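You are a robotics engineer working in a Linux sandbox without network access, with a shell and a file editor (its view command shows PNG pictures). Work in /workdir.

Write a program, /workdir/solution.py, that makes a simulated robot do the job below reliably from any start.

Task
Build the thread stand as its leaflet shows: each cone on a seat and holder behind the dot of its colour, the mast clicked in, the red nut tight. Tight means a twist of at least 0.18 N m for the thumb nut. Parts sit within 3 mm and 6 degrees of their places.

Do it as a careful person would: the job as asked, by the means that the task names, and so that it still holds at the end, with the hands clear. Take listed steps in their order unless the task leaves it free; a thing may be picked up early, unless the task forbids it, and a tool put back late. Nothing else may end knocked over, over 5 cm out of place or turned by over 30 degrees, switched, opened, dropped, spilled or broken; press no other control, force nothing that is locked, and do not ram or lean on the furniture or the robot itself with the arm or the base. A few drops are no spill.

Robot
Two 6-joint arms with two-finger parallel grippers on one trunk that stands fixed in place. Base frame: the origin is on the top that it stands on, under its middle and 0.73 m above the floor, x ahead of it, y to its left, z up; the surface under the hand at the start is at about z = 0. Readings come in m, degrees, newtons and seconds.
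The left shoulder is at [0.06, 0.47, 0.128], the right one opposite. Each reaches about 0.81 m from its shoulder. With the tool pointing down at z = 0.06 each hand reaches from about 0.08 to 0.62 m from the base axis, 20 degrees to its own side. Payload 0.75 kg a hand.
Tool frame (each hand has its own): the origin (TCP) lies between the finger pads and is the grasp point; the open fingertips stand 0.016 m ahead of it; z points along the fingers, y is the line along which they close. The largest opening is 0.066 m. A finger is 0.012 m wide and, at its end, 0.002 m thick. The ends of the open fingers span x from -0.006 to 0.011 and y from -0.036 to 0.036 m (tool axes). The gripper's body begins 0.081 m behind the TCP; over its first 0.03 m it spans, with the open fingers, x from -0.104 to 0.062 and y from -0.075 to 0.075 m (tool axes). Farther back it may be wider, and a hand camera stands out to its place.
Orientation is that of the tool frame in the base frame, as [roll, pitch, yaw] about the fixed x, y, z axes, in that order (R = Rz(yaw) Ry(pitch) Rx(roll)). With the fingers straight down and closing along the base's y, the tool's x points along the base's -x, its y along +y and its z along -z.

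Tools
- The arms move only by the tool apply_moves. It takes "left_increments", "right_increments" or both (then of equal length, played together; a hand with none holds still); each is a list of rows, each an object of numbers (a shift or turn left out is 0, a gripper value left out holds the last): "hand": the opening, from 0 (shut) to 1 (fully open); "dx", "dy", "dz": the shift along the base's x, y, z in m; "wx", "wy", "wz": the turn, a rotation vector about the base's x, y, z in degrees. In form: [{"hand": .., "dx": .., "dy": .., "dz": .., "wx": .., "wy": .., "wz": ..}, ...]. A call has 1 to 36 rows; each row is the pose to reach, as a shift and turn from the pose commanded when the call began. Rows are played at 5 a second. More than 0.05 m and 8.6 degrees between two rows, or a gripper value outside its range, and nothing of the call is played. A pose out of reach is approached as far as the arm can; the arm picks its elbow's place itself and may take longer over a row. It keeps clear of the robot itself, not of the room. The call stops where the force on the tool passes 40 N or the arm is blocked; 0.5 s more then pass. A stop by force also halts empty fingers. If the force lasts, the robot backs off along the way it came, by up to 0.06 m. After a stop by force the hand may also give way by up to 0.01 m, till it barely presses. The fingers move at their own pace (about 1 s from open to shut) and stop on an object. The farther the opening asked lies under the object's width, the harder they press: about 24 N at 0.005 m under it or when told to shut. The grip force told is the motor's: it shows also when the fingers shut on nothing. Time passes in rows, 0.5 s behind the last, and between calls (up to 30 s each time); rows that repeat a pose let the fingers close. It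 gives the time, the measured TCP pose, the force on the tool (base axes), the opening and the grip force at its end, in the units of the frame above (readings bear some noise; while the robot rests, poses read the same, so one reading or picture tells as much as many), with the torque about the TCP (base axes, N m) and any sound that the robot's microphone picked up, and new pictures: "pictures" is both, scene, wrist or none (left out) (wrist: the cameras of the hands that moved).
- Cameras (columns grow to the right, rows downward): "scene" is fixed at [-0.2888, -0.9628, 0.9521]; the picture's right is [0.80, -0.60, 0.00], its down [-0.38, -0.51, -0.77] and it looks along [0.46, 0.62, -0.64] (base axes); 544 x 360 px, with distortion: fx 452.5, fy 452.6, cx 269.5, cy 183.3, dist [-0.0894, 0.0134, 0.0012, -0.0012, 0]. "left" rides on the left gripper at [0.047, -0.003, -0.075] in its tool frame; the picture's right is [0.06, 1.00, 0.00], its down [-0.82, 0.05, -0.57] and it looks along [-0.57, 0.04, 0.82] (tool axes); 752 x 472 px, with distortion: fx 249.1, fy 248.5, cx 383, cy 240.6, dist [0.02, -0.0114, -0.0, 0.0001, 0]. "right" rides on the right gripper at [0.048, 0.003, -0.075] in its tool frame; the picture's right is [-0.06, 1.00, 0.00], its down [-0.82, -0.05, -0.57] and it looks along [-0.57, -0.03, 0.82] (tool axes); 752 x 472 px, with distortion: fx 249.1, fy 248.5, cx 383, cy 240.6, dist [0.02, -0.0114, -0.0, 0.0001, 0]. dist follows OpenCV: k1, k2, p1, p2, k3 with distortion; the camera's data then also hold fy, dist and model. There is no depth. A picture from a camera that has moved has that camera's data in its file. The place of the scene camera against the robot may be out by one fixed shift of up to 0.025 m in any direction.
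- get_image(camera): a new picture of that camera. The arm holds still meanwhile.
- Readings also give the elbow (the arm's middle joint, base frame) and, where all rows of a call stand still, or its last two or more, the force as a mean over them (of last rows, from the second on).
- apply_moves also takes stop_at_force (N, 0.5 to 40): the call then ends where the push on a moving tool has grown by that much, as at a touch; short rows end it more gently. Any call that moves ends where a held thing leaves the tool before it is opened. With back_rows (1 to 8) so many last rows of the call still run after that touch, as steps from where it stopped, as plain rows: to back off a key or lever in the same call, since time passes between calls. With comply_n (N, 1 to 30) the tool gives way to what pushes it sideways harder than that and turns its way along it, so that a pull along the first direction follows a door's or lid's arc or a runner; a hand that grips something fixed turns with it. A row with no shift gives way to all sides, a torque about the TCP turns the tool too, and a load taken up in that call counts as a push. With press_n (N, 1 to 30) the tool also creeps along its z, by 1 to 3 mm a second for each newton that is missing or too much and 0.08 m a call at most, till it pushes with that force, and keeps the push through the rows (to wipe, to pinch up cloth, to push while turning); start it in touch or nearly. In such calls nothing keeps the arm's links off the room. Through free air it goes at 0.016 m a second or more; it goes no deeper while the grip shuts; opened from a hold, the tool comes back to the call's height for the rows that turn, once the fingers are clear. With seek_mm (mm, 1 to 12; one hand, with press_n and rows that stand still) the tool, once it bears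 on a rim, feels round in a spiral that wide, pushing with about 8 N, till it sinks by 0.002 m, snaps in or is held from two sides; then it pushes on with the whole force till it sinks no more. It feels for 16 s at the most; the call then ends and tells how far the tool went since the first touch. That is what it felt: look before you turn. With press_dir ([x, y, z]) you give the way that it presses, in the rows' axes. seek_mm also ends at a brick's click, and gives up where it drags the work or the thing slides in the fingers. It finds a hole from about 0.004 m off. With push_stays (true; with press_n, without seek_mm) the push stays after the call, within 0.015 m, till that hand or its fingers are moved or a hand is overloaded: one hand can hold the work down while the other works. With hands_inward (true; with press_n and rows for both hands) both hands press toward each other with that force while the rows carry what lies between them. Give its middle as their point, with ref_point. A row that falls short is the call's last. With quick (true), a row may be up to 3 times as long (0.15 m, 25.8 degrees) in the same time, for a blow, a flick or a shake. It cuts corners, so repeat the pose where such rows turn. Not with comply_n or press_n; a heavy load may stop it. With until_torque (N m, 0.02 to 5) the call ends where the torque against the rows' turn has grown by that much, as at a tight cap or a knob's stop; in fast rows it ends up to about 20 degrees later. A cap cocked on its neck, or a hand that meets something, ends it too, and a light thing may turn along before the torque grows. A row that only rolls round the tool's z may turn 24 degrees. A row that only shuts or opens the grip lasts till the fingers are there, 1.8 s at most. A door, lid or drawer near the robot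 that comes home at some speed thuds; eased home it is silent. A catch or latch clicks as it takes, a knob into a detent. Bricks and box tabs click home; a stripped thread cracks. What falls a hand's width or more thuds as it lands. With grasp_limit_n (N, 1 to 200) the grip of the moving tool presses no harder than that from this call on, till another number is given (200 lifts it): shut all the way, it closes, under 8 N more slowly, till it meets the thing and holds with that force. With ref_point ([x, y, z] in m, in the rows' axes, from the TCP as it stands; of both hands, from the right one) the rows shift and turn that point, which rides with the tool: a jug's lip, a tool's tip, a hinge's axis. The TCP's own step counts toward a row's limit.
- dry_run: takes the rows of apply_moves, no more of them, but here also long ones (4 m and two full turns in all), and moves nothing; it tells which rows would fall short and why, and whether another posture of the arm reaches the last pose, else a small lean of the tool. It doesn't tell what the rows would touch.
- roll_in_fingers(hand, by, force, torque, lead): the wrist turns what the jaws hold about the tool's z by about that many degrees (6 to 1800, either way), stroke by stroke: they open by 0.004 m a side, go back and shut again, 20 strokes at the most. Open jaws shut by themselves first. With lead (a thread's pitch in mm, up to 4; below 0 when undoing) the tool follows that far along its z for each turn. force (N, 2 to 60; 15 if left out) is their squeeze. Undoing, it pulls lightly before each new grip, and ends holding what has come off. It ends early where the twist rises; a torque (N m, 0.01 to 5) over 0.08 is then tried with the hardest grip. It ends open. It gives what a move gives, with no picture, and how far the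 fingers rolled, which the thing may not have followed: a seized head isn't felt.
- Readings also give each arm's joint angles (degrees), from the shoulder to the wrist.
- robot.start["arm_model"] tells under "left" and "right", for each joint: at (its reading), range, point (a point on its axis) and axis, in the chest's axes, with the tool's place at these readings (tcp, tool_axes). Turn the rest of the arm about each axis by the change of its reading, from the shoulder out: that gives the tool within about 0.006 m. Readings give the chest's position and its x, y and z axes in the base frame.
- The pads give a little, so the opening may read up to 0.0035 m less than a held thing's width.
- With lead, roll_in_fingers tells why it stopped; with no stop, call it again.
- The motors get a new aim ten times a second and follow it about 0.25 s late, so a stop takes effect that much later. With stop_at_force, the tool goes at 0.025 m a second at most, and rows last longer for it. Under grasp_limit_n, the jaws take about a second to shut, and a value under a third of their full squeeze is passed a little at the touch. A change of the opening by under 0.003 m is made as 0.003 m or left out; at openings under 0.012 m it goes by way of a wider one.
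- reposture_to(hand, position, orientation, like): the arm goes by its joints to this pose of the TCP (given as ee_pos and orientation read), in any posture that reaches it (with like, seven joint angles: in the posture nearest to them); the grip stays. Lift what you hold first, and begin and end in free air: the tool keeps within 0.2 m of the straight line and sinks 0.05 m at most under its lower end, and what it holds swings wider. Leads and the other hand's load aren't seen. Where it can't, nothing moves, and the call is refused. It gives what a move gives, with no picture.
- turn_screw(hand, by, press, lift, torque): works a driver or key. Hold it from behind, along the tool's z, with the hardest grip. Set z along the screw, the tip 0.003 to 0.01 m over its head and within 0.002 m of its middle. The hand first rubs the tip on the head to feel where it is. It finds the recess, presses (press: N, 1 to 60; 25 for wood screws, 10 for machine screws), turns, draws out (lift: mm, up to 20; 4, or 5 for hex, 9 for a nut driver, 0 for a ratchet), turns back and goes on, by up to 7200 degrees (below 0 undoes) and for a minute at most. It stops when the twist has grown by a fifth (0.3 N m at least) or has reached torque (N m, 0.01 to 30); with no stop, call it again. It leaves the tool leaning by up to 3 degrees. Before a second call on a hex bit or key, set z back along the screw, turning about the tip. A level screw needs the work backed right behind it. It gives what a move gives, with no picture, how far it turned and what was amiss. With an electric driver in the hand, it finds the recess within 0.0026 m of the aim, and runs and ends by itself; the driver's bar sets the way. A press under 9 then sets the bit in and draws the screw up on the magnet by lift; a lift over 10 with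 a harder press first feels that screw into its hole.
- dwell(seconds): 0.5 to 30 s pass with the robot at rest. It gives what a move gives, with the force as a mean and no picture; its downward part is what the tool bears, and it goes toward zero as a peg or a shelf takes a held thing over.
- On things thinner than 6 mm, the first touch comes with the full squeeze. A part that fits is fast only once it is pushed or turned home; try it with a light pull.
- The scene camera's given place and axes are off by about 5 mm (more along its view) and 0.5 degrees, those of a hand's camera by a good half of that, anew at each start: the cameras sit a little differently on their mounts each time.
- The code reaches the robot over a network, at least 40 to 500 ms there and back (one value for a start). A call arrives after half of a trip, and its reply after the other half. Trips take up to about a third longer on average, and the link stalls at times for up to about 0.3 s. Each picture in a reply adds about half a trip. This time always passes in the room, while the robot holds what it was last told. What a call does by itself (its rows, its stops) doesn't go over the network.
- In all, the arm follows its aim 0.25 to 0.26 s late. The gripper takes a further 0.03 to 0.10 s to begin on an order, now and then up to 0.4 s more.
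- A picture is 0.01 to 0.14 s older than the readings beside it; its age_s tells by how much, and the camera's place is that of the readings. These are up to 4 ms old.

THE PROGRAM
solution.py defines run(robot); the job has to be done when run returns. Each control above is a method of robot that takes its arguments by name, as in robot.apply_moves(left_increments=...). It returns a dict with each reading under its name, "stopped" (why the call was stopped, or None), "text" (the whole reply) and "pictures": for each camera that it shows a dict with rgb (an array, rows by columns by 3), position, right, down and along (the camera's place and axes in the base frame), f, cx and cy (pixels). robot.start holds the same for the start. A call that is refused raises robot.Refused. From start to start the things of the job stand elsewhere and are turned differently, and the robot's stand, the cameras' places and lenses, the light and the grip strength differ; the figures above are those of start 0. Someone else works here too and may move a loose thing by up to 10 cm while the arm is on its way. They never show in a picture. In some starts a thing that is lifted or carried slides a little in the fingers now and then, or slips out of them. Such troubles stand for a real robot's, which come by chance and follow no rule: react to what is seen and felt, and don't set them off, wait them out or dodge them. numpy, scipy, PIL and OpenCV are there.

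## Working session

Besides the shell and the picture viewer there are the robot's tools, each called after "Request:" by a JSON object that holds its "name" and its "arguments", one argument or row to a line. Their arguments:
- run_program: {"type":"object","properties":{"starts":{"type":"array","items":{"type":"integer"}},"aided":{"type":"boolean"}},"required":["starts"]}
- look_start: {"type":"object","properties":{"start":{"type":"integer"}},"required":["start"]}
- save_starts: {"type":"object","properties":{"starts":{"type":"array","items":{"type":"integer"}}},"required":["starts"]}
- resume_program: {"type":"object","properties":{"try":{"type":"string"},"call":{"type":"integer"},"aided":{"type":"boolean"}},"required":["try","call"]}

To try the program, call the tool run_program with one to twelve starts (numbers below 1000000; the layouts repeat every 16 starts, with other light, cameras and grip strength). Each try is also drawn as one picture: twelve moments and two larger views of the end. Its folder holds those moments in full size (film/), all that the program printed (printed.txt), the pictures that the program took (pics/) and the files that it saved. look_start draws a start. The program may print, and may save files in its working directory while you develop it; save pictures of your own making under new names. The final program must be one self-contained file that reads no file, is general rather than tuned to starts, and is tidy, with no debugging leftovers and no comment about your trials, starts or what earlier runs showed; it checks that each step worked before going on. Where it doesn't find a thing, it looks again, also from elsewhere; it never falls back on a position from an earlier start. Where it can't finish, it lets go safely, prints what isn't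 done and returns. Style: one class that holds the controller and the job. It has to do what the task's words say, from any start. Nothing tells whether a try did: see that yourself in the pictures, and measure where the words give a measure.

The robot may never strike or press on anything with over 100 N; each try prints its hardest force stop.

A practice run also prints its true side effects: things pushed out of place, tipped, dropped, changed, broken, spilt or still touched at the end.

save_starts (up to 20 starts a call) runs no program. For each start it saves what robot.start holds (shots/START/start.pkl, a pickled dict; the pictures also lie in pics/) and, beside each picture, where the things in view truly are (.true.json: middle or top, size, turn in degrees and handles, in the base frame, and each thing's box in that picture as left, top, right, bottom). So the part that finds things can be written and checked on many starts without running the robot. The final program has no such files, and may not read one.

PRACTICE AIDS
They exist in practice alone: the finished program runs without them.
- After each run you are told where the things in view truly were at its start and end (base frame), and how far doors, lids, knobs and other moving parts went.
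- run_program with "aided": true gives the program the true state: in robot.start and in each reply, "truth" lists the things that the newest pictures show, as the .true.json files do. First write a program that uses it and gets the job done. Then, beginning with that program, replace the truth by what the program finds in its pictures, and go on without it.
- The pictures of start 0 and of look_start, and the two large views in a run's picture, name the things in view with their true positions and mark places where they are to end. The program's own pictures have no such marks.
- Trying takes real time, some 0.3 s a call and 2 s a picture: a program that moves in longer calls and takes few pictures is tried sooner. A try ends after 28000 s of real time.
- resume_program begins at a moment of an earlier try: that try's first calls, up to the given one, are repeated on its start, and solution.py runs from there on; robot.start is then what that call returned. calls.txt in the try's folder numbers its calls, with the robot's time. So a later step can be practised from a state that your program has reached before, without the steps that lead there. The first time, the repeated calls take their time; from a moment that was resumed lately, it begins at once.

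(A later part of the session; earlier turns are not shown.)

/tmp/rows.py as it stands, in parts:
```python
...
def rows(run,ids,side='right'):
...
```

```bash
cd /workdir && cat dev/tail.py mk.sh dev/summ.py /tmp/rows.py /tmp/sub.py; ls runs/049_start230; head -c 3000 runs/049_start230/printed.txt
```

```text
# ======== dev only
import pickle, time, traceback, os
class _Log:
    def __init__(s, robot):
        s.r = robot; s.start = robot.start; s.Refused = robot.Refused; s.calls = [("start", {}, s.slim(robot.start))]
    def slim(s, r):
        r = dict(r); r['pictures'] = {k: dict(p, rgb=cv2.imencode('.png', p['rgb'], [cv2.IMWRITE_PNG_COMPRESSION, 1])[1]) for k, p in (r.get('pictures') or {}).items() if k != 'scene'}; return r
    def __getattr__(s, name):
        def f(**kw):
            key = next((k for k in kw if k.endswith('_increments')), None)
            if _ARMED and key and len(kw[key]) > 3:
                rows = kw[key]; k = int(_RNG.integers(1, len(rows))); w = _ARMED.pop(); dbg('DROP at row', k, 'of', len(rows))
                rows = rows[:k + 2]; rows[k]['hand'] = min(1, (w + .012) / .066); rows += [dict(rows[-1], hand=rows[k]['hand'])] * 2
                getattr(s.r, name)(**{key: rows[:36]}); s.calls.append((name, {key: rows}, s.calls[-1][2]))
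                kw = {key: [{'hand': 0.0}] * 2}; r = dict(getattr(s.r, name)(**kw), stopped='drop'); s.calls.append((name, kw, s.slim(r))); return r
            r = getattr(s.r, name)(**kw); s.calls.append((name, kw, s.slim(r)))
            if r.get('stopped'): dbg('STOP', name, r['stopped'])
            if r.get('heard'): dbg('HEARD', r['heard'])
            return r
        return f
_L = None; _ARMED = []; _DROPS = {}; _RNG = None
def dbg(*a):
    with np.printoptions(precision=2, suppress=True, linewidth=200), open('dbg.txt', 'a') as f:
        print('[%d %.0fs]' % (len(_L.calls) - 1, _L.calls[-1][2].get('time_s', 0)), *a, file=f)
def run(robot):
    global _L, _RNG
    _RNG = np.random.default_rng(int(robot.start['left_ee_pos'][0] * 1e4) + int(time.time()) % 1000)
    _L = _Log(robot); t = time.time()
    try:
        b = ThreadStandBuilder.__new__(ThreadStandBuilder)
        if _RESUME:
            b.__dict__.update(pickle.load(open(_RESUME, 'rb'))); b.robot = _L; b.survey = lambda: None
            for x in b.obstacles(): x.kind = x.kind.replace('next kit', 'other kits'); x.shape = SHAPES[x.kind]; x.lost = getattr(x, 'lost', False); x.failures = []; b.current = None
            if not b.block: b.split_mast()
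            done = [s.part for s in b.sites]; b.sites = []; b.lay_out_sites(); b.lay_out_sites = lambda: None
            for s, p in zip(b.sites, done): s.part = p
            b.clicked = bool(b.sites[12].part)
        else: b.__init__(_L)
        b.build()
    except Exception: print('EXC'); dbg(traceback.format_exc()[-600:])
    pickle.dump(_L.calls, open('log.pkl', 'wb')); pickle.dump(_LOOKS, open('looks.pkl', 'wb')); print('real %.0f cpu %.0f' % (time.time() - t, time.process_time()))
def _wrap(name, after):
    f = getattr(ThreadStandBuilder, name, None)
    if f is None: return
    def g(self, *a, **k):
        t = time.process_time(); r = f(self, *a, **k); after(self, r, time.process_time() - t, *a, **k); return r
    setattr(ThreadStandBuilder, name, g)
_RESUME = None
_wrap('survey', lambda s, r, t: dbg('survey %.1fs' % t, s.plate.pose[:2, 3] * 1000, (inverse(s.plate.pose) @ s.leaflet.pose)[:2, 3] * 1000, *[np.r_[a.errors[:9] / DEG] for a in s.arms.values()]))
_wrap('route', lambda s, r, t, *a: dbg('route %.2fs' % t, a[3:], None if r is None else len(r)) if r is None or t > 2 else 0)
_inst = ThreadStandBuilder.install
def _install(s, site, early):
    pickle.dump({k: v for k, v in s.__dict__.items() if k != 'robot' and not callable(v)}, open('state_%d.pkl' % (len(_L.calls) - 1), 'wb')); return _inst(s, site, early)
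ThreadStandBuilder.install = _install
_LOOKS = {}
def _rec(s, v, t, arm):
    _LOOKS[len(_L.calls) - 1] = dict(side=arm.side, mount=arm.mount, errors=arm.errors, lens=(arm.focal, arm.centre), held=arm.held and (arm.held.part.kind, arm.held.pose, arm.held.part.colour),
        things=[(t.kind, t.pose, t.colour, t.placed) for t in s.obstacles()])
_wrap('look', _rec)
_align = ThreadStandBuilder.align
def _al(s, arm, site):
    p = arm.held.part
    if _DROPS.get(p.kind, 0) > 0 and not getattr(p, 'dropped', 0): _DROPS[p.kind] -= 1; p.dropped = 1; _ARMED.append(p.shape.width)
    return _align(s, arm, site)
ThreadStandBuilder.align = _al
_MISS = {}
_lower = ThreadStandBuilder.lower
def _lo(s, arm, home, depth):
    p = arm.held.part
    if _MISS.get(p.kind, 0) > 0 and depth > 0:
        _MISS[p.kind] -= 1; d = _RNG.choice([-5, -3.5, 3.5, 5]); x, y = home[:2, 1]; dbg('MISS', d); home = shift(d * MM * y, -d * MM * x) @ home
    return _lower(s, arm, home, depth)
ThreadStandBuilder.lower = _lo
_play = ThreadStandBuilder.play; _N = [0]
def _pl(s, arm, path, *a, **k):
    if 'until_torque' in k:
        _N[0] += 1
        if _N[0] == _MISS.get('pop'):
            for up in (0.025, 0.035, 0.045):
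                if s.clicked: c = arm.command; s.command(arm, [shift(z=up) @ c] * 3 + [c] * 2); dbg('PULL', up, s.clicked)
    return _play(s, arm, path, *a, **k)
ThreadStandBuilder.play = _pl
#!/bin/bash
# usage: mk.sh [state.pkl to resume from]
cd /workdir; python3 - "$1" <<'PY'
import glob,sys,os
parts=[open(f).read().rstrip('\n') for f in sorted(glob.glob('src/[0-9]*.py'))]
out=parts[0]
for p in parts[1:]: out+=('\n\n' if p.startswith('    ') else '\n\n\n')+p
tail=open('dev/tail.py').read()
if sys.argv[1]: tail=tail.replace('_RESUME = None','_RESUME = %r'%os.path.abspath(sys.argv[1]))
if os.environ.get('DROPS'): tail=tail.replace('_DROPS = {}','_DROPS = dict(%s)'%os.environ['DROPS'])
if os.environ.get('MISS'): tail=tail.replace('_MISS = {}','_MISS = dict(%s)'%os.environ['MISS'])
open('build.py','w').write(out+'\n'); open('solution.py','w').write(out+'\n'+tail)
PY
python3 -m py_compile solution.py
grep -v 'dbg(' build.py > final.py; [ -n "$FINAL" ] && cp final.py solution.py; python3 -m py_compile final.py
"one-screen summary of runs"
import sys,glob,re,numpy as np
for d in sorted(sum((glob.glob(f'/workdir/runs/{a}*') for a in sys.argv[1:]),[]),key=lambda d:(d.split('/')[-1][:3],int(d.split('start')[1]))):
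    L=open(d+'/dbg.txt').read().split('\n'); out=[]
    nums=lambda l:np.array([float(x) for x in l.split('[')[2].split(']')[0].split()])
    for l in L:
        w=l.split()
        if len(w)<3 or not l.startswith('['): continue
        k=w[2]; at=w[0][1:]
        if k=='PLAN': cur=w[3]; out.append(f"{w[3][:2]}{'L' if 'left' in l else ''}{w[-3] if w[-3]!='0' else ''}{'>t' if w[-1]=='table' else ''}")
        elif k in('STOP',): out.append(f"<{at} {l.split('hand): ')[-1][:42] if 'hand)' in l else l[14:70]}>")
        elif k=='SETBACK': out.append(f"<{at} SB {' '.join(w[3:])}>")
        elif k=='again': out.append(f"<{at} again {' '.join(w[3:])}>")
        elif k=='BLOCKED': out.append(f"<{at} blocked {w[3]}>")
        elif k=='in' and (np.abs(nums(l)[:3]).max()>2.5 or np.abs(nums(l)[3:]).max()>3 or float(w[4])<.5): out.append(f"<{at} hand {w[4]} {nums(l).round().astype(int)}>")
        elif k=='placed' and (float(w[3])<.55 or np.abs(nums(l)[:3]).max()>2.5): out.append(f"<{at} placed {w[3]} {nums(l).round().astype(int)}>")
        elif k=='at' and np.abs(nums(l)[:3]).max()>2.6: out.append(f"<{at} grasp {nums(l)[:3].round().astype(int)}>")
        elif k=='plate' and w[3]=='None': out.append('np')
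        elif k=='press' and w[3]!='3.3': out.append(f'<press {w[3]}>')
        elif k=='TIGHT': out.append('TIGHT '+w[3])
        elif k=='route' and w[-1]=='None': out.append('nr')
        elif k=='fallen': out.append(f"<{at} F {w[3]} {nums(l).round().astype(int) if l.count('[')>1 else ''}>")
        elif k=='HEARD' and w[3]!='snap': out.append(f'<{at} HEARD {w[3]}>')
        elif k=='MISS': out.append(f'<{at} MISS {w[3]}>')
        elif k=='DROP': out.append(f'<{at} DROP {w[5]}/{w[7]}>')
        elif k=='UNFINISHED': out.append(' '.join(w[2:]))
        elif k=='Traceback': out.append('EXC '+[x for x in L if x][-1])
    print(d.split('/')[-1],' '.join(out),'\n')
import pickle,glob
def rows(run,ids,side='right'):
    L=pickle.load(open(glob.glob(f'/workdir/runs/{run}*/log.pkl')[0],'rb'))
    for i in ids:
        if i>=len(L): break
        n,kw,rep=L[i]; R=kw.get(side+'_increments')
        if not R: continue
        l=R[-1]
        print(i,len(R),'H%.2f'%R[0]['hand'] if 'hand' in R[0] else '     ','P' if 'press_n' in kw else ' ',np.round([l.get(k,0)*s for k,s in zip(('dx','dy','dz','wx','wy','wz'),(1e3,1e3,1e3,1,1,1))],1),np.round(np.array(rep[side+'_ee_pos'])*1000,1),rep[side+'_orientation'],rep[side+'_contact_force'],rep[side+'_width'],rep.get('heard',''),(rep['stopped'] or '')[:60])
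    return L
def sub(path, old, new):
    s=open('/workdir/src/'+path).read()
    assert s.count(old)==1,(path,old,s.count(old))
    open('/workdir/src/'+path,'w').write(s.replace(old,new))
calls.txt
dbg.txt
film
film.png
log.pkl
looks.pkl
pics
printed.txt
solution.py
state_102.pkl
state_118.pkl
state_138.pkl
state_155.pkl
state_173.pkl
state_191.pkl
state_208.pkl
state_225.pkl
state_244.pkl
state_261.pkl
state_279.pkl
state_28.pkl
state_299.pkl
state_319.pkl
state_339.pkl
state_47.pkl
state_66.pkl
state_84.pkl
numpy/linalg/_linalg.py:2431: RuntimeWarning: invalid value encountered in det
  r = _umath_linalg.det(a, signature=signature)
EXC
real 454 cpu 37
```

```bash
cd /workdir && dev/x <<'EOF'
exec(open('/tmp/rows.py').read())
L=rows('049_start230', range(354,368))
for i in (363,364,365,366): print(L[i][2]['right_joint angles'])
print()
L=rows('049_start223', range(336,362))
EOF
sed -n '/PLAN nut/,+50p' runs/049_start223/dbg.txt | head -60
```

```text
354 5         [  0.8   0.1 -10.7  -0.1  -0.   -0.2] [404.7 -79.2 235.6] [176.0, 12.7, -127.3] [16.5, 16.8, 10.6] 0.0301  
355 4         [  2.6   0.3 -12.1  -0.5   0.6  -0.1] [404.  -79.8 232.2] [175.9, 13.0, -127.4] [3.6, 3.7, 2.9] 0.0301  
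356 11         [  0.2   6.4 -10.3  -2.4   8.  -76.2] [403.7 -76.5 228.6] [177.2, 6.4, 156.8] [-9.9, -13.5, -2.7] 0.0301  
357 2 H0.65   [0. 0. 0. 0. 0. 0.] [404.8 -75.3 227.1] [176.9, 6.5, 156.8] [7.1, 7.6, 7.1] 0.0431  
358 22         [  6.   -4.2   5.1   3.4 -13.6 153.1] [409.  -78.7 231.4] [-178.0, 14.4, -48.9] [-21.4, -18.8, -12.8] 0.0431  
359 2 H0.00   [0. 0. 0. 0. 0. 0.] [408.6 -80.2 231.4] [-178.3, 14.4, -48.8] [-6.6, -5.4, 1.1] 0.0302  
360 22         [  -5.9    3.7   -5.6   -3.4   13.9 -152.9] [403.2 -76.5 225.7] [177.0, 6.1, 156.9] [-17.1, -22.8, -5.7] 0.0301  
361 2 H0.65   [0. 0. 0. 0. 0. 0.] [403.4 -76.4 225.7] [177.1, 6.1, 156.7] [-10.2, -14.0, -6.1] 0.0431  
362 22         [  6.   -4.3   6.2   3.4 -13.6 153. ] [409.4 -80.3 232.5] [-178.2, 14.5, -49.3] [-20.9, -19.2, -12.4] 0.0431  
363 2 H0.00   [0. 0. 0. 0. 0. 0.] [409.6 -80.5 232.1] [-178.6, 14.4, -48.9] [8.7, 7.3, 12.7] 0.0302  
364 5         [0. 0. 0. 0. 0. 0.] [408.2 -81.3 226.9] [179.9, 14.5, -49.2] [13.3, 10.5, 17.8] 0.0304  
365 5         [0. 0. 0. 0. 0. 0.] [414.3 -77.2 250.1] [-177.6, 14.2, -49.2] [-4.8, -3.0, -10.6] 0.0304  
366 5         [0. 0. 0. 0. 0. 0.] [412.7 -78.9 226. ] [177.4, 14.0, -50.1] [1.2, 1.5, -9.2] 0.0302  
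[42.7, 37.8, 0.0, 33.4, 14.9, 106.4, -83.8]
[42.7, 38.7, 0.0, 32.8, 15.1, 107.6, -83.5]
[42.7, 45.0, 0.0, 15.9, 15.6, 115.2, -80.7]
[42.7, 49.2, 0.0, 12.8, 16.1, 119.0, -79.9]

336 2 H0.00   [0. 0. 0. 0. 0. 0.] [ 410.6 -185.6  226.3] [-179.9, 2.0, 18.9] [8.2, 8.1, 1.2] 0.0307  
337 36         [  0.4  -0.1  -2.4   0.2  -1.2 107.7] [ 412.3 -186.   225.3] [-177.8, -0.9, 127.5] [11.2, 9.7, 3.9] 0.0305  
338 7         [ -0.4   0.4  -0.3  -0.    0.5 -48.9] [ 411.  -186.4  225.3] [-178.2, 0.5, 78.0] [16.7, 11.8, 9.7] 0.0305  
339 2 H0.65   [0. 0. 0. 0. 0. 0.] [ 411.2 -186.6  225.6] [-178.3, 0.6, 77.9] [2.1, 0.2, -3.4] 0.0434  
340 36         [  -0.3    0.8    1.     0.1    1.2 -107.7] [ 410.5 -184.7  224. ] [178.7, 0.8, -30.0] [14.5, 12.3, 7.9] 0.0434  
341 7         [ 0.5 -0.9 -0.  -0.  -0.6 48.9] [ 410.9 -185.8  224.3] [-179.9, 1.5, 18.6] [9.9, 9.9, 3.2] 0.0434  
342 2 H0.00   [0. 0. 0. 0. 0. 0.] [ 410.7 -185.7  224.5] [-179.7, 1.5, 18.8] [5.8, 5.8, -0.7] 0.0305  
343 5         [0. 0. 0. 0. 0. 0.] [ 410.5 -186.4  228.7] [-179.7, 1.4, 18.8] [14.4, 11.2, 9.5] 0.0301 pop 
344 36         [  0.4  -0.6  -0.5   0.   -1.4 107.8] [ 411.8 -187.9  227.9] [-177.9, -0.8, 127.2] [9.4, 7.2, 4.8] 0.03  
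345 7         [ -0.4   0.4  -0.3  -0.    0.5 -48.9] [ 410.6 -186.9  227.4] [-178.2, 0.5, 78.4] [14.8, 11.0, 9.7] 0.03  
346 24         [ 3.   1.7 -9.7 -0.9  1.3  0.8] [ 413.1 -184.9  225.4] [-177.8, 0.5, 78.6] [7.3, 6.9, 8.9] 0.03  
347 24         [ 2.5  2.  -1.9  0.1  0.4  0.2] [ 415.5 -182.3  224.5] [-177.6, 0.3, 78.8] [9.1, 8.6, 10.9] 0.03  
348 24         [ 2.4  2.6 -0.8  0.2  0.1  0.2] [ 416.6 -180.1  219.8] [-176.6, 0.9, 79.1] [5.5, 5.7, 7.2] 0.03  
349 24         [ 1.1  2.2 -4.5 -0.4  1.1  0.3] [ 416.6 -174.2  198.8] [-174.1, 2.9, 79.6] [-2.3, 2.6, -13.5] 0.0246  
350 2 H0.64   [0. 0. 0. 0. 0. 0.] [ 419.5 -178.2  205.3] [-175.2, 2.4, 79.1] [8.9, 7.5, -0.1] 0.0416  
351 6         [ 2.9  2.2 30.7 -1.1  1.6 -0.1] [ 420.5 -178.4  251. ] [-175.2, 2.5, 79.3] [-17.2, -13.6, -12.2] 0.0416  
352 1         [0. 0. 0. 0. 0. 0.] [ 420.6 -178.3  251. ] [-175.2, 2.5, 79.3] [-15.7, -12.0, -10.2] 0.0416  
353 5 H1.00   [-54.5 -76.3  36.9   3.6  -3.9  27.4] [ 369.4 -250.1  280. ] [-177.4, -0.8, 106.4] [12.8, 9.8, 8.6] 0.0657  
354 1         [0. 0. 0. 0. 0. 0.] [ 369.4 -250.2  279.9] [-177.4, -0.8, 106.4] [13.1, 9.2, 7.8] 0.0657  
355 8 H1.00   [ 84.6 101.7   3.4 -24.8 -18.5  36.5] [ 451.6 -152.3  290.4] [-179.6, 28.5, 143.8] [-13.9, -18.6, -13.9] 0.0657  
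356 1         [0. 0. 0. 0. 0. 0.] [ 451.6 -152.1  290.6] [-179.6, 28.5, 143.8] [-14.0, -17.4, -12.5] 0.0657  
357 17 H1.00   [-110.   -25.1  -68.3   -6.3   32.6   91.9] [ 342.2 -175.5  212.1] [179.3, -3.1, -122.1] [11.5, 12.9, 4.8] 0.0657  
358 1         [0. 0. 0. 0. 0. 0.] [ 342.1 -175.6  212.2] [179.3, -3.1, -122.2] [10.9, 10.4, 5.1] 0.0657  
359 18 H1.00   [118.8  20.1 -31.8  -5.9  10.4 -74.7] [ 460.  -159.6  190.3] [-177.7, -12.3, 162.8] [-19.9, -14.2, -7.9] 0.0657  
360 1         [0. 0. 0. 0. 0. 0.] [ 460.  -159.4  190.4] [-177.7, -12.3, 162.8] [-16.9, -12.8, -8.2] 0.0657  
361 19 H1.00   [-167.5  -80.8    9.5    0.9  -27.9   28.3] [ 293.1 -237.8  196.7] [-179.8, 14.1, -168.4] [8.8, 9.6, 4.8] 0.0657  
[315 687s] PLAN nut [ 300.61 -211.07] right 0 2.85 nut
[317 693s] locate nut 0.82 [-0.6   0.23  0.79  0.12  0.01 -0.  ]
[319 696s] locate nut 0.88 [ 0.02  0.14  0.29 -0.01 -0.07 -0.01]
[321 699s] at grasp [ 0.29  0.11 -0.08  0.03 -0.02 -0.21]
[322 701s] width 30.0
[324 704s] in hand 0.97 33 [-0.08  0.12  0.27  0.02 -0.19 -0.  ]
[326 712s] mast 0.84 93 [ 0.    0.23 -1.41  0.05  0.08 -0.04]
[328 715s] in hand 0.97 33 [-0.08 -0.02  0.22  0.01 -0.07  0.  ]
[328 715s] align [ 0.57  0.41  0.24 -0.21  0.07 -0.03]
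[330 718s] mouth [ 0.31 -0.08 -1.12 -0.27  0.29  0.04]
[331 720s] lowered [-0.49  0.02  1.45 -0.01 -0.03  0.06] 0
[332 726s] turn 23 [ 416.15 -178.    206.21] 147 [18.2, 15.3, 8.5] 0.09 0.03
[338 753s] turn 43 [ 415.89 -179.23  204.63] 141 [16.7, 11.8, 9.7] 0.05 0.0305
[343 769s] HEARD pop
[343 769s] PULL 0.025 False
[345 783s] turn 43 [ 415.49 -179.73  206.73] 140 [14.8, 11.0, 9.7] 0.07 0.03
[346 789s] press 3.3 [ 417.84 -177.7   204.67] False
[347 795s] press 4.3 [ 420.15 -175.    203.75] False
[348 801s] press 5.3 [ 420.83 -172.94  198.87] False
[349 806s] press 6.3 [ 419.71 -167.57  177.44] False
[349 806s] TIGHT False
[352 811s] placed 0.86 [ 0.18 -0.02  7.27  0.01 -0.   -0.  ]
[354 815s] placed 0.87 [-0.15 -0.1   6.99  0.01 -0.02 -0.  ]
[356 819s] placed 0.37 [-0.23  0.42 -3.75 -0.    0.    0.01]
[356 819s] SETBACK the nut does not sit in its place
[360 831s] again 0.22 [ -89.9  -155.53 -198.19]
[360 831s] fallen 0.28 [ 415.38 -178.14  215.24    0.25]
[360 831s] route 0.40s (0.016, 0.13) None
[362 839s] fallen 0.79 [ 415.88 -178.03  215.8     0.22]
[362 839s] PLAN nut [ 415.88 -178.03] right 0 1.37 nut
[364 844s] locate nut 0.92 [-0.78 -1.12 -0.56 -0.   -0.07 -0.01]
[366 848s] locate nut 0.92 [-0.08 -0.08 -0.2  -0.01  0.06  0.  ]
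[367 849s] at grasp [-0.33  0.62  1.52 -0.17 -0.02 -0.01]
[368 851s] width 30.200000000000003
[370 854s] in hand 1.0 34 [ 0.18  0.69 -0.05  0.08 -0.17 -0.01]
[372 858s] mast 0.24 208 [-0.76 -0.27 -1.22  0.22  0.25  0.33]
[374 861s] in hand 0.79 34 [ 0.28  0.1  -0.84  0.   -0.45 -0.  ]
[374 861s] align [  2.92   0.75 -11.14  -1.22   1.72   0.03]
[376 864s] in hand 0.79 33 [ 0.28 -0.01 -0.44  0.   -0.15  0.  ]
[376 864s] align [ -0.71  -1.15 -11.75  -1.05   1.18  -0.05]
[378 867s] wide 0.39 0.84
[378 867s] in hand 0.84 31 [ 0.58 -0.19 -6.09 -0.01 -2.13  0.01]
[378 867s] align [  1.     1.07 -11.51  -1.44   2.14  -0.06]
[380 870s] wide 0.17 0.85
[380 870s] in hand 0.85 28 [ 0.25 -0.   -6.35 -0.11 -1.81 -0.01]
[380 870s] align [ -1.96  -0.46 -11.2   -0.9    1.74   0.01]
[381 873s] BORNE [ 0.24  0.4  -7.68  0.1  -0.   -0.08]
[382 874s] mouth [ 0.17 -0.81  7.67  0.03  0.18 -0.15]
[383 876s] STOP apply_moves stopped in row 7 (right hand): the force on the tool passed its limit at 40 N (the readings are from after the stop); the commanded pose is now the measured one
[383 876s] lowered [-2.46 -3.03 17.99  1.03 -0.89 -0.27] 0
[383 876s] BLOCKED 18
```

```bash
cd /workdir && grep -H "press\|HEARD\|PULL" runs/049_start*/dbg.txt | sed 's#runs/049_start##; s#/dbg.txt##'; grep -H -B3 -A2 "passed its limit" runs/049_start22[568]/dbg.txt | sed 's#runs/049_start##; s#/dbg.txt##' | cut -c1-200
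```

```text
223:[271 598s] HEARD snap
223:[271 598s] press 3.3 [ 414.78 -176.89   11.96] True
223:[343 769s] HEARD pop
223:[343 769s] PULL 0.025 False
223:[346 789s] press 3.3 [ 417.84 -177.7   204.67] False
223:[347 795s] press 4.3 [ 420.15 -175.    203.75] False
223:[348 801s] press 5.3 [ 420.83 -172.94  198.87] False
223:[349 806s] press 6.3 [ 419.71 -167.57  177.44] False
224:[285 612s] HEARD snap
224:[285 612s] press 3.3 [ 358.74 -131.03   12.14] True
224:[358 773s] HEARD pop
224:[358 773s] PULL 0.025 False
224:[361 791s] HEARD snap
224:[361 791s] press 3.3 [ 359.64 -129.36  202.98] True
225:[315 538s] press 3.3 [413.47 -77.75  12.49] False
225:[316 544s] HEARD snap
225:[316 544s] press 4.3 [412.51 -79.6    9.74] True
225:[385 665s] PULL 0.025 True
225:[386 666s] PULL 0.035 True
225:[387 666s] PULL 0.045 True
226:[304 560s] HEARD snap
226:[304 560s] press 3.3 [ 418.17 -121.29   12.36] True
227:[262 581s] HEARD snap
227:[262 581s] press 3.3 [ 406.82 -384.95   13.72] True
227:[342 779s] HEARD pop
227:[342 779s] PULL 0.025 False
227:[345 801s] HEARD snap
227:[345 801s] press 3.3 [ 409.06 -384.48  202.64] True
228:[296 512s] HEARD snap
228:[296 512s] press 3.3 [408.58 -84.    11.72] True
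228:[369 643s] PULL 0.025 True
228:[370 644s] PULL 0.035 True
228:[371 645s] PULL 0.045 True
229:[294 526s] HEARD snap
229:[294 526s] press 3.3 [ 411.74 -176.27   11.94] True
230:[295 543s] press 3.3 [402.82 -81.33  11.9 ] False
230:[296 549s] HEARD snap
230:[296 549s] press 4.3 [401.94 -83.1    9.31] True
230:[364 676s] PULL 0.025 True
230:[365 677s] PULL 0.035 True
230:[366 678s] PULL 0.045 True
225-[375 638s] lowered [-0.02  0.11  0.83  0.12 -0.28 -0.22] 0
225-[376 643s] turn 11 [412.36 -82.16 205.57] 77 [-13.1, -19.5, -10.7] 0.17 0.03
225-[381 657s] turn 21 [412.14 -81.77 204.61] 77 [-12.7, -21.4, -5.7] -0.03 0.03
225:[385 665s] STOP apply_moves stopped in row 3 (right hand): the force on the tool passed its limit at 40 N (the readings are from after the stop); the commanded pose is now the measured one
225-[385 665s] PULL 0.025 True
225-[386 666s] PULL 0.035 True
--
226-[362 657s] lowered [-0.26 -0.6   0.66 -0.1   0.14  0.09] 0
226-[363 664s] turn 19 [ 417.19 -120.48  207.13] 145 [6.5, 7.0, 11.0] 0.11 0.0305
226-[370 692s] turn 43 [ 417.39 -120.53  207.4 ] 144 [-3.6, -2.1, 5.8] 0.13 0.0302
226:[376 706s] STOP apply_moves stopped in row 3 (right hand): the force on the tool passed its limit at 40 N (the readings are from after the stop); the commanded pose is now the measured one
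226-[376 706s] SETBACK the nut slipped out of the fingers
226-[380 715s] fallen 0.89 [ 417.19 -121.22  215.07    0.35]
--
228-[369 643s] PULL 0.025 True
228-[370 644s] PULL 0.035 True
228-[371 645s] PULL 0.045 True
228:[372 647s] STOP apply_moves stopped in row 5 (right hand): the force on the tool passed its limit at 40 N (the readings are from after the stop); the commanded pose is now the measured one
228-[372 647s] turn 22 [407.65 -84.1  206.  ] -57 [-4.5, -4.5, -3.6] -0.07 0.0308
228-[373 648s] tight -0.06 -55
```

```bash
cd /workdir && sed -n '/\[358 /,$p' runs/049_start226/dbg.txt | cut -c1-170; echo; sed -n '/PLAN nut/,$p' runs/049_start229/dbg.txt | cut -c1-170 | tail -42; diff <(sed -n '/dev only/,$p' runs/048_start220/solution.py) dev/tail.py | head -60
```

```text
[358 648s] in hand 0.91 32 [-0.15 -0.54  0.44  0.   -0.03  0.02]
[360 654s] in hand 0.94 32 [-0.04  0.02  0.1  -0.05  0.02 -0.  ]
[360 654s] align [ 0.14 -1.19  0.28  0.14  0.11  0.03]
[361 655s] mouth [ 0.49 -0.01  1.    0.11 -0.06 -0.26]
[362 657s] lowered [-0.26 -0.6   0.66 -0.1   0.14  0.09] 0
[363 664s] turn 19 [ 417.19 -120.48  207.13] 145 [6.5, 7.0, 11.0] 0.11 0.0305
[370 692s] turn 43 [ 417.39 -120.53  207.4 ] 144 [-3.6, -2.1, 5.8] 0.13 0.0302
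[376 706s] STOP apply_moves stopped in row 3 (right hand): the force on the tool passed its limit at 40 N (the readings are from after the stop); the commanded pose is no
[376 706s] SETBACK the nut slipped out of the fingers
[380 715s] fallen 0.89 [ 417.19 -121.22  215.07    0.35]
[380 715s] PLAN nut [ 417.19 -121.22] right 10 2.84 nut
[382 719s] locate nut 0.88 [-0.1   0.12  0.54  0.09  0.08  0.  ]
[384 721s] locate nut 0.8 [-0.16 -0.28 -0.79  0.11  0.06 -0.01]
[386 724s] at grasp [ 0.62  0.88  0.23  0.32 -0.21  0.11]
[387 725s] width 30.5
[388 731s] turn 13 [ 417.74 -120.5   205.22] 106 [-19.5, -20.5, -5.5] 0.01 0.0302
[392 751s] turn 32 [ 417.41 -120.31  203.99] 106 [-18.0, -19.8, -5.0] 0.0 0.0305
[396 770s] turn 32 [ 417.54 -120.89  203.79] 105 [-18.2, -21.0, -6.3] 0.03 0.0308
[400 790s] turn 32 [ 417.65 -120.44  202.62] 105 [-18.1, -20.0, -6.8] -0.04 0.0302
[404 807s] turn 32 [ 417.96 -121.26  202.89] 104 [-17.4, -19.8, -4.3] 0.0 0.0308
[408 828s] turn 33 [ 418.15 -121.14  202.06] 111 [-18.2, -21.1, -5.6] 0.04 0.03
[412 847s] turn 33 [ 417.76 -120.85  201.1 ] 110 [-18.9, -20.8, -6.7] 0.01 0.0308
[416 867s] turn 33 [ 418.2  -121.46  200.43] 110 [-18.2, -21.3, -6.0] 0.03 0.0308
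[420 881s] STOP apply_moves stopped in row 10 (right hand): the torque grew by the amount asked; the commanded pose is now the measured one
[420 881s] turn 33 [ 417.25 -120.64  199.18] -60 [-16.1, -12.7, -8.0] -0.25 0.03
[421 882s] tight 0.21 -59
[422 883s] tight 0.26 -56
[423 884s] tight 0.28 -53
[424 885s] tight 0.35 -50
[425 886s] tight 0.4 -47
[425 886s] TIGHT True
[428 890s] placed 0.86 [-0.55 -0.33  0.27 -0.    0.02  0.01]

[365 642s] in hand 0.91 33 [ 0.01  0.02  0.14 -0.04  0.08 -0.  ]
[365 642s] align [ 0.03 -0.86 -3.22 -0.22  0.32  0.03]
[366 644s] mouth [-0.51 -0.29  0.18 -0.05  0.07  0.23]
[367 645s] lowered [-0.26 -0.58  2.15  0.23  0.01 -0.16] 0
[368 650s] turn 19 [ 413.14 -175.33  206.25] 145 [13.8, 13.3, 6.2] 0.07 0.03
[374 676s] turn 43 [ 413.06 -175.44  204.45] 144 [16.4, 14.8, 6.6] 0.08 0.03
[381 692s] STOP apply_moves stopped in row 4 (right hand): the held thing left the tool; the commanded pose is now the measured one
[381 692s] SETBACK the nut slipped out of the fingers
[385 702s] fallen 0.79 [ 412.82 -175.97  214.77    0.06]
[385 702s] PLAN nut [ 412.82 -175.97] right 10 1.51 nut
[387 708s] locate nut 0.84 [-0.13  0.1   0.04 -0.1   0.08 -0.01]
[389 710s] locate nut 0.78 [ 0.57  0.29 -0.3   0.1  -0.05  0.02]
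[392 714s] at grasp [ 0.    0.42  0.7   0.22 -0.11  0.09]
[393 715s] width 30.700000000000003
[394 722s] turn 19 [ 413.02 -176.    204.46] 147 [-16.6, -15.4, -2.0] 0.02 0.0307
[400 751s] turn 43 [ 413.24 -175.4   203.7 ] 147 [-16.5, -15.0, -4.3] -0.01 0.0307
[406 778s] turn 43 [ 413.01 -176.41  203.96] 146 [-17.9, -15.9, -3.9] 0.0 0.0307
[412 804s] turn 43 [ 413.07 -175.63  202.28] 145 [-16.5, -15.7, -3.8] -0.01 0.0303
[418 830s] turn 43 [ 413.21 -175.98  202.66] 145 [-17.0, -15.1, -2.4] 0.01 0.0303
[424 858s] turn 43 [ 413.36 -176.    200.78] 144 [-18.6, -15.7, -3.7] -0.06 0.0303
[429 878s] STOP apply_moves stopped in row 18 (right hand): the torque grew by the amount asked; the commanded pose is now the measured one
[429 878s] turn 43 [ 412.97 -175.93  200.58] -44 [-6.0, -3.5, -0.9] -0.18 0.0303
[430 879s] tight 0.11 -42
[431 880s] tight 0.13 -39
[432 881s] tight 0.1 -36
[433 882s] tight 0.21 -33
[434 883s] tight 0.18 -29
[435 884s] tight 0.24 -27
[436 885s] tight 0.22 -24
[437 886s] tight 0.24 -20
[442 896s] STOP apply_moves stopped in row 3 (right hand): the torque grew by the amount asked; the commanded pose is now the measured one
[442 896s] turn 43 [ 413.3  -175.8   199.83] -150 [-16.1, -12.6, -8.3] -0.3 0.0303
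[443 896s] tight 0.02 -149
[444 898s] tight 0.12 -147
[445 898s] tight 0.24 -144
[446 900s] tight 0.33 -142
[447 901s] tight 0.3 -139
[448 902s] tight 0.31 -136
[449 903s] tight 0.39 -134
[450 904s] tight 0.39 -131
[450 904s] TIGHT True
[453 907s] placed 0.78 [ 0.41  0.16 -0.61  0.    0.    0.01]
0a1,84
> 
> 
> # ======== dev only
> import pickle, time, traceback, os
> class _Log:
>     def __init__(s, robot):
>         s.r = robot; s.start = robot.start; s.Refused = robot.Refused; s.calls = [("start", {}, s.slim(robot.start))]
>     def slim(s, r):
>         r = dict(r); r['pictures'] = {k: dict(p, rgb=cv2.imencode('.png', p['rgb'], [cv2.IMWRITE_PNG_COMPRESSION, 1])[1]) for k, p in (r.get('pictures') or {}).items() if k != 'scene'}; return r
>     def __getattr__(s, name):
>         def f(**kw):
>             key = next((k for k in kw if k.endswith('_increments')), None)
>             if _ARMED and key and len(kw[key]) > 3:
>                 rows = kw[key]; k = int(_RNG.integers(1, len(rows))); w = _ARMED.pop(); dbg('DROP at row', k, 'of', len(rows))
>                 rows = rows[:k + 2]; rows[k]['hand'] = min(1, (w + .012) / .066); rows += [dict(rows[-1], hand=rows[k]['hand'])] * 2
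>                 getattr(s.r, name)(**{key: rows[:36]}); s.calls.append((name, {key: rows}, s.calls[-1][2]))
>                 kw = {key: [{'hand': 0.0}] * 2}; r = dict(getattr(s.r, name)(**kw), stopped='drop'); s.calls.append((name, kw, s.slim(r))); return r
>             r = getattr(s.r, name)(**kw); s.calls.append((name, kw, s.slim(r)))
>             if r.get('stopped'): dbg('STOP', name, r['stopped'])
>             if r.get('heard'): dbg('HEARD', r['heard'])
>             return r
>         return f
> _L = None; _ARMED = []; _DROPS = {}; _RNG = None
> def dbg(*a):
>     with np.printoptions(precision=2, suppress=True, linewidth=200), open('dbg.txt', 'a') as f:
>         print('[%d %.0fs]' % (len(_L.calls) - 1, _L.calls[-1][2].get('time_s', 0)), *a, file=f)
> def run(robot):
>     global _L, _RNG
>     _RNG = np.random.default_rng(int(robot.start['left_ee_pos'][0] * 1e4) + int(time.time()) % 1000)
>     _L = _Log(robot); t = time.time()
>     try:
>         b = ThreadStandBuilder.__new__(ThreadStandBuilder)
>         if _RESUME:
>             b.__dict__.update(pickle.load(open(_RESUME, 'rb'))); b.robot = _L; b.survey = lambda: None
>             for x in b.obstacles(): x.kind = x.kind.replace('next kit', 'other kits'); x.shape = SHAPES[x.kind]; x.lost = getattr(x, 'lost', False); x.failures = []; b.current = None
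>             if not b.block: b.split_mast()
>             done = [s.part for s in b.sites]; b.sites = []; b.lay_out_sites(); b.lay_out_sites = lambda: None
>             for s, p in zip(b.sites, done): s.part = p
>             b.clicked = bool(b.sites[12].part)
>         else: b.__init__(_L)
>         b.build()
>     except Exception: print('EXC'); dbg(traceback.format_exc()[-600:])
>     pickle.dump(_L.calls, open('log.pkl', 'wb')); pickle.dump(_LOOKS, open('looks.pkl', 'wb')); print('real %.0f cpu %.0f' % (time.time() - t, time.process_time()))
> def _wrap(name, after):
>     f = getattr(ThreadStandBuilder, name, None)
>     if f is None: return
>     def g(self, *a, **k):
>         t = time.process_time(); r = f(self, *a, **k); after(self, r, time.process_time() - t, *a, **k); return r
>     setattr(ThreadStandBuilder, name, g)
> _RESUME = None
> _wrap('survey', lambda s, r, t: dbg('survey %.1fs' % t, s.plate.pose[:2, 3] * 1000, (inverse(s.plate.pose) @ s.leaflet.pose)[:2, 3] * 1000, *[np.r_[a.errors[:9] / DEG] for a in s.arms.values()]))
> _wrap('route', lambda s, r, t, *a: dbg('route %.2fs' % t, a[3:], None if r is None else len(r)) if r is None or t > 2 else 0)
> _inst = ThreadStandBuilder.install
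> def _install(s, site, early):
>     pickle.dump({k: v for k, v in s.__dict__.items() if k != 'robot' and not callable(v)}, open('state_%d.pkl' % (len(_L.calls) - 1), 'wb')); return _inst(s, site, early)
> ThreadStandBuilder.install = _install
> _LOOKS = {}
> def _rec(s, v, t, arm):
>     _LOOKS[len(_L.calls) - 1] = dict(side=arm.side, mount=arm.mount, errors=arm.errors, lens=(arm.focal, arm.centre), held=arm.held and (arm.held.part.kind, arm.held.pose, arm.held.part.colour),
```

```bash
cd /workdir && cat src/55_find.py src/60_plan.py; grep -n "joints_for" src/*.py
```

```text
    # ------------------------------------------------------------ finding the parts

    def match(self, views, part, spread=spread_of(9, 9, 1.2, 0.4, 0.4, 9), reaches=(4, 3, 2), but=()):
        """Fits the part near its pose, and rates the fit by edges and colour."""
        others = self.obstacles(part, *but) + [t for t in self.in_hand(views[0]) if t.shape is not part.shape]
        fit = fit_outline(views, [part], spread, shift(*middle_of(part)), others, reaches)
        share = colour_share(views[0], part.colour, apply(fit.pose, part.shape.probes))[0] if part.colour else 1
        fit.quality = fit.support * min(1, fit.shown / 0.7) * min(1, 0.3 + share) * min(1, fit.count / 25)
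        return fit

    def confirmation(self, views, part, but=()):
        """How well each of the views shows the part just where it is thought to be."""
        return [self.match([view], part, spread_of(2, 2, 1, 0.3, 0.3, 1.5), (3, 2), but).quality for view in views]

    def vacant(self, points, *but):
        """Which of the points lie over the work area, and not over a known thing."""
        x, y = apply(inverse(self.plate.pose), points)[:, :2].T
        free = (-0.42 < x) & (x < 0.36) & (np.abs(y) < 0.52)
        for t in self.obstacles(*but):
            near = free & (np.abs(points - middle_of(t))[:, :2] < t.shape.reach).all(1)
            free[near] = distance_to(t.shape, apply(inverse(t.pose), points[near] * [1, 1, 0] + [0, 0, 0.008])) > 0.006
        return free

    def detect(self, view, kind, colour, within, most, but=()):
        """Things of the kind that the view shows standing where within() allows, the best fitting first."""
        shape = SHAPES[kind]
        poses = likely_poses(view, shape, colour, resting(shape, 0), within, most)
        found = [thing(kind, pose, colour) for pose in poses]
        for part in found:
            fit = self.match([view], part, but=but)
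            part.pose, part.quality = fit.pose, fit.quality
        return sorted(found, key=lambda part: -part.quality)

    def missing(self):
        counts = [(kind, colour, count - sum((p.kind, p.colour) == (kind, colour) for p in self.parts))
                  for kind, colour, count in KIT]
        return [entry for entry in counts if entry[2]]

    def find_parts(self, views, fresh, need):
        """Adds the missing parts that one of the fresh views shows and another view confirms."""
        for kind, colour, count in self.missing():
            for view in fresh:
                for part in self.detect(view, kind, colour, self.vacant, 2 * count + 2) if count else ():
                    if (count and part.quality > need and self.vacant(middle_of(part)[None])[0]
                            and max(self.confirmation([v for v in views if v is not view], part)) > need - 0.1):
                        self.parts.append(part)
                        count -= 1

    def find_moved(self, view, part, radius, need):
        """Looks for the part standing on the table round its last place; tells whether the view shows it."""
        kind, colour, but = part.kind, part.colour, (part,)
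        if kind == "mast":
            kind, colour, but = "mast in block", "wood", (part, self.block)

        def within(points):
            return self.vacant(points, *but) & (np.linalg.norm((points - part.pose[:3, 3])[:, :2], axis=1) < radius)

        for best in self.detect(view, kind, colour, within, 4, but)[:1]:
            dbg('again', round(best.quality, 2), difference(best.pose, part.pose)[:3] * 1000)
            if best.quality > need:
                part.pose = best.pose
                if part.kind == "mast":
                    self.block.pose, part.pose = best.pose, best.pose @ shift(z=MAST_FOOT)
                return True
        return False

    def plausible(self, guess):
        """Whether a fallen part could lie so: borne from below, and not where another of its kind is."""
        skin, middle = apply(guess.pose, guess.shape.skin), middle_of(guess)
        gaps = np.minimum(skin[:, 2], self.room(skin))
        feet = (skin - middle)[gaps < 6 * MM] @ turn(2, np.arange(8) * np.pi / 4)[:, :3, 0].T
        apart = [np.linalg.norm(middle_of(t) - middle) for t in self.obstacles() if t.kind == guess.kind]
        return (-8 * MM < gaps.min() < 5 * MM and feet.max(0).min() > -15 * MM
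                and min(apart, default=1) > 0.75 * min(guess.shape.width, guess.shape.height))

    def find_fallen(self, views, part, radius, need):
        """Looks for the part in any attitude, also on the stand; tells whether two of the views agree on it."""
        def within(points):
            free = np.linalg.norm((points - part.pose[:3, 3])[:, :2], axis=1) < radius
            free[free] = self.room(points[free]) > 2 * MM
            return free

        shape, found = part.shape, []
        rests = [rest for tilt in shape.falls + shape.askew for level in (0, PLATE_TOP)
                 for rest in resting(shape, tilt * DEG, None, level)]
        poses = likely_poses(views[0], shape, part.colour or "steel", rests, within, 20)
        if part.kind == "mast":  # upright, it mirrors the table
            rests = [rest for level in (0, MAST_FOOT, 0.039) for rest in resting(shape, 0, None, level)]
            poses += likely_poses(views[0], shape, "wood", rests, within, 14)
        guesses = [(pose, spread_of(6, 6, 5, 7, 7, 7)) for pose in poses]
        guesses += [(shift(z=up * MM) @ self.site_pose(site), spread_of(0.6, 0.6, 3, 0.5, 0.5, 2))
                    for site in self.sites if site.base is self.plate or site.base.placed for up in (0, 6, 11)]
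        for pose, spread in guesses:
            guess = thing(part.kind, pose, part.colour)
            fit = self.match(views[:1], guess, spread)
            if fit.quality > 0.35:
                guess.pose = fit.pose
                guess.pose = self.match(views, guess, spread, (6, 4, 3, 2)).pose
                if self.plausible(guess):
                    found.append((np.sort(self.confirmation(views, guess))[-2:] @ (0.7, 0.3), guess))
        quality, best = max(found, key=lambda f: f[0], default=(0, None))
        dbg('fallen', round(quality, 2), best is not None and np.r_[middle_of(best) * 1000, np.arccos(best.pose[2, 2].clip(-1, 1)) / DEG])
        if quality > need:
            part.pose = squared(best)
        return quality > need

    def search(self, part):
        """Looks from several sides for a part that is no longer where it was."""
        arms = sorted(filter(self.gauged, self.arms.values()),
                      key=lambda arm: np.linalg.norm(SHOULDER[arm.side] - part.pose[:3, 3]))
        grid = np.array([(x, y, 0) for x in np.linspace(-1, 1, 7) for y in np.linspace(-1, 1, 7)])
        views, lowest = [], 0.27 if part.kind == "mast" else 0.17
        for arm, radius, need in zip(itertools.cycle(arms), (0.13, 0.2, 0.3, 0.5), (0.66, 0.58, 0.5, 0.5)):
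            points, worth = part.pose[:3, 3] * [1, 1, 0] + 0.8 * radius * grid, np.exp(-(grid ** 2).sum(1))
            self.engage(arm)
            for _ in range(4):
                views.insert(0, self.next_view(arm, points, worth, lowest))
                if (self.find_moved(views[0], part, radius + 0.1, need if part.kind == "mast" else 0.75)
                        or len(views) > 1 and self.find_fallen(views[:4], part, radius + 0.1, need)):
                    part.lost = False
                    return
        raise Unfinished(f"the {part.kind} is lost")

    def find_leaflet(self, views):
        """Places the leaflet, which leans behind the plate, by its edges in all views."""
        shape, best = SHAPES["leaflet"], []
        places = np.array([(x, y, 0) for x in np.arange(0.06, 0.17, 0.003) for y in np.arange(-0.08, 0.08, 0.005)])
        places = apply(self.plate.pose, places)
        for rest in turn(2, np.arange(-6, 6.1, 1.5) * DEG):
            samples = np.c_[apply(rest, shape.edges[::2, :3]), shape.edges[::2, 3:] @ rest[:3, :3].T]
            scores = sum(edge_scores(view, places, samples) ** 2 for view in views)
            best.append((scores.max(), shift(*places[scores.argmax()]) @ rest))
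        self.leaflet = thing("leaflet", max(best, key=lambda b: b[0])[1])

    def split_mast(self):
        mast, = (part for part in self.parts if part.kind == "mast in block")
        self.block = thing("block", mast.pose)
        vars(mast).update(vars(thing("mast", mast.pose @ shift(z=MAST_FOOT))))

    def survey(self):
        """Finds the plate, calibrates the right arm on it and finds the parts."""
        right, left = self.arms["right"], self.arms["left"]
        row = np.array([(x, y, 0) for x in (0.3, 0.38) for y in np.arange(-0.5, 0.1, 0.04)])
        worth, views = np.ones(len(row)), []
        self.engage(right)
        while self.plate is None and len(views) < 12:
            views.append(self.next_view(right, row, worth))
            dots = find_dots(views[-1])
            if dots:
                self.plate, self.dot_colours = thing("plate", dots[0]), dots[1]
                if self.sight_plate(views[-1], dots[0]) is None:
                    self.plate = None
        if self.plate is None or not self.gauge_arm(right, views):
            raise Unfinished("the base plate was not found")
        cells = np.array([(x, y, 0) for x in np.arange(-0.33, 0.21, 0.04) for y in np.arange(-0.38, 0.39, 0.04)
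                          if x < 0.1 or abs(y) > 0.2])
        cells = apply(self.plate.pose, cells)
        cells = cells[np.linalg.norm(cells - SHOULDER["right"] * [1, 1, 0], axis=1) > 0.12]
        worth = np.ones(len(cells))
        views += [self.next_view(right, cells, worth) for _ in range(3)]
        if self.plate.pose[1, 3] > -0.3:
            self.gauge_arm(left, views)
        self.find_leaflet([self.place_view(view) for view in views])
        for need in (0.75, 0.55):
            self.find_parts(views, views[::-1], need)
        for attempt in range(16):
            if not self.missing():
                self.floor = 0.0
                self.split_mast()
                self.fixtures.append(thing("other kits", self.plate.pose))
                return
            arm = left if attempt // 4 % 2 and self.gauged(left) else right
            self.engage(arm)
            views.append(self.next_view(arm, cells, worth))
            self.find_parts(views, views[-1:], 0.55)
        raise Unfinished("not found: " + ", ".join(f"{colour} {kind}" for kind, colour, _ in self.missing()))
    # ------------------------------------------------------------ planning a grasp

    def rate(self, arm, tools, rise, opening, part):
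        """The cost of coming down by rise to each of the tool poses; infinite where it can't be done."""
        q = self.solve(arm, shift(z=np.linspace(0, rise, 3))[:, None] @ tools)
        able, costs = np.isfinite(q).all((0, 2)), np.full(len(tools), np.inf)
        if able.any():
            q = q[:, able]
            gaps = self.gaps(arm, q.reshape(-1, 6), opening, self.obstacles(part))
            gaps = np.delete(gaps, 1, axis=1).reshape(3, able.sum(), -1).min(0)
            margins = np.minimum(q - JOINT_LOW, JOINT_HIGH - q).min(0)
            crowded = 3 * ((1 - gaps / 0.025).clip(0) ** 4).sum(1) + np.where(gaps.min(1) > 1.2 * MM, 0, np.inf)
            strained = ((1 - margins / (18 * DEG)).clip(0) ** 2).sum(1) + 0.1 * (q[0, :, [3, 5]] ** 2).sum(0)
            costs[able] = crowded + strained
        return costs

    @staticmethod
    def symmetries(shape):
        return turn(2, np.arange(0, 2 * np.pi - 0.01, 2 * np.pi / (shape.turns or 24)))

    def grasps(self, part, lean):
        """Tool poses that take the part at this lean from its axis, with the fingertips clear of the table."""
        shape = part.shape
        turns = self.symmetries(shape)
        if not shape.turns:
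            turns = turn(2, np.arctan2(part.pose[2, 1], part.pose[2, 0])) @ turns
        tools = part.pose @ shift(z=shape.grip) @ turns @ pointing(0, lean) @ shift(*-PAD * [part.kind != "nut", 1, 1])
        tools = tools[(np.abs(tools[:, 2, 1]) < 0.1) & (tools[:, 2, 2] < -0.5)]
        lowest = apply(tools, np.array(FINGER_HULLS[0]) * MM)[..., 2].min(1)
        return shift(z=(3.2 * MM - lowest).clip(0)) @ tools

    @staticmethod
    def approach_height(part, tool):
        """How far above its grasp the tool has its fingertips well over the part."""
        return apply(part.pose, np.vstack(part.shape.corners))[:, 2].max() + 0.045 - tool[2, 3]

    @staticmethod
    def delivering(shape, poses, in_hand):
        """The tool's poses with the shape at these poses, or higher if the fingertips reach below it."""
        tools = poses @ inverse(in_hand)
        tips = apply(tools, np.array(FINGER_HULLS[0]) * MM)[..., 2].min(-1)
        return shift(z=(apply(poses, np.vstack(shape.corners))[..., 2].min(-1) + 1.8 * MM - tips).clip(0)) @ tools

    def best_delivery(self, arm, part, in_hand, site):
        """The cost and the tool pose of the best way to put the part, held so, on the site."""
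        tools = self.delivering(part.shape, self.site_pose(site) @ self.symmetries(part.shape), in_hand)
        costs = self.rate(arm, tools, site.depth + HOVER, min(part.shape.width + 0.011, FULL_OPENING), part)
        return costs.min() + 4 * np.isinf(costs).mean() * (site.kind == "nut"), tools[costs.argmin()]

    def best_grasp(self, arm, part, site):
        """The cheapest grasp with which the arm can both take the part and put it on the site; or None."""
        plans = []
        for lean in LEANS if part.pose[2, 2] > 0.99 else LEANS_AFTER_FALL:
            tools = self.grasps(part, lean)
            if len(tools):
                costs = self.rate(arm, tools, self.approach_height(part, tools[0]), part.shape.width + 0.022, part)
                if np.isfinite(costs.min()):
                    tool = tools[costs.argmin()]
                    in_hand = inverse(tool) @ part.pose
                    cost = costs.min() + self.best_delivery(arm, part, in_hand, site)[0] + 2 * lean ** 2
                    cost += 2 * part.failures.count((arm.side, lean))
                    cost += 4 * (abs(lean) > STEEP_LEAN and site.kind != "table")
                    plans.append(Record(arm=arm, cost=cost, lean=lean, grasp=inverse(part.pose) @ tool, site=site))
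        return min((plan for plan in plans if np.isfinite(plan.cost)), key=lambda plan: plan.cost, default=None)

    def table_sites(self, part, near, rest=turn(2, np.pi / 2)):
        """Free places on the table, the nearest first, at which the part can be put down so turned."""
        if part.kind == "mast" and rest[2, 2] == 1:
            return [Record(kind="table", base=self.block, offset=shift(z=MAST_FOOT), depth=0.03, rank=0)]
        places = apply(self.plate.pose, np.array([(x, y, 0) for x in np.arange(-0.26, 0.15, 0.02)
                                                  for y in np.arange(-0.38, 0.39, 0.02)]))
        spots = places[:, None] + apply(rest, part.shape.probes[::2]) * [1, 1, 0] + [0, 0, 0.008]
        places = places[self.room(spots, part).min(1) > 0.026]
        return [Record(kind="table", base=None, offset=shift(*place) @ rest, depth=0.0, rank=0)
                for place in places[np.argsort(np.linalg.norm(places[:, :2] - near[:2], axis=1))]]

    def lying_sites(self, part, near):
        """Free places on the table at which the part can be laid on its side, in several directions."""
        yaws = np.arange(8) * np.pi / 4
        sides = [rest for tilt in part.shape.falls[1:2] for rest in resting(part.shape, tilt * DEG, yaws)]
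        return [site for rest in sides for site in self.table_sites(part, near, rest)[:9:4]]

    def cheapest(self, part, site):
        plans = filter(None, (self.best_grasp(arm, part, site) for arm in self.arms.values() if self.gauged(arm)))
        return min(plans, key=lambda plan: plan.cost, default=None)

    def part_for(self, site):
        loose = [p for p in self.parts if not p.placed and p.kind == site.kind and site.colour in (None, p.colour)]
        return max(loose, key=lambda p: (p.lost, p is self.current, p.pose[1, 3]))

    def foreseen(self, part, pose, site):
        """The cheapest way to take the part from this pose to the site, once the earlier sites are filled."""
        poses = [p.pose for p in self.parts]
        for earlier in self.sites[:site.rank]:
            if earlier.part is None:
                self.part_for(earlier).pose = self.site_pose(earlier)
        part.pose = pose
        plan = self.cheapest(part, site)
        for p, pose in zip(self.parts, poses):
            p.pose = pose
        return plan

    def relays(self, part, site, stops):
        """Plans for a first step to one of the stops, each after the cost of the whole way to the site."""
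        options = []
        for stop in stops:
            onward = self.foreseen(part, self.site_pose(stop), site) if len(options) < 6 else None
            first = onward and self.cheapest(part, stop)
            options += [(first.cost + onward.cost + 2, first)] if first else []
        return options

    def plan(self, part, site):
        """Which arm takes the part, and how: straight to the site, or first to a handier place or attitude."""
        direct = self.foreseen(part, part.pose, site)
        if direct and part.kind == "mast" and part.pose[2, 2] < 0.99:
            direct.cost += 20  # taken up from the table, it hides its foot; its block is the easier aim
        if direct and direct.cost < 5:
            return direct
        handy = np.array([0.24, 0.7 * self.plate.pose[1, 3]])
        standing = self.table_sites(part, handy)[:120:3]
        options = self.relays(part, site, standing) + ([(direct.cost, direct)] if direct else [])
        if not options and part.pose[2, 2] < 0.7:
            lying = self.lying_sites(part, handy)
            for goal in [site, *standing[:3]]:
                options = options or self.relays(part, goal, lying)
        if options:
            return min(options, key=lambda option: option[0])[1]
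        if any(not self.gauged(arm) and self.gauge_arm(arm, []) for arm in self.arms.values()):
            return self.plan(part, site)
        raise Unfinished(f"there is no way to take the {part.kind} to its place")

    @staticmethod
    def site_pose(site):
        return site.base.pose @ site.offset if site.base else site.offset
src/10_geo.py:76:def joints_for(side, tool):
src/40_arm.py:43:        arm.q, arm.opening = joints_for(arm.side, pose), reply[arm.side + "_width"]
src/40_arm.py:60:        q = joints_for(arm.side, tool @ inverse(from_twist(arm.errors[9:])))
src/40_arm.py:107:            implied = joints_for(arm.side, arm.command) - balanced
```

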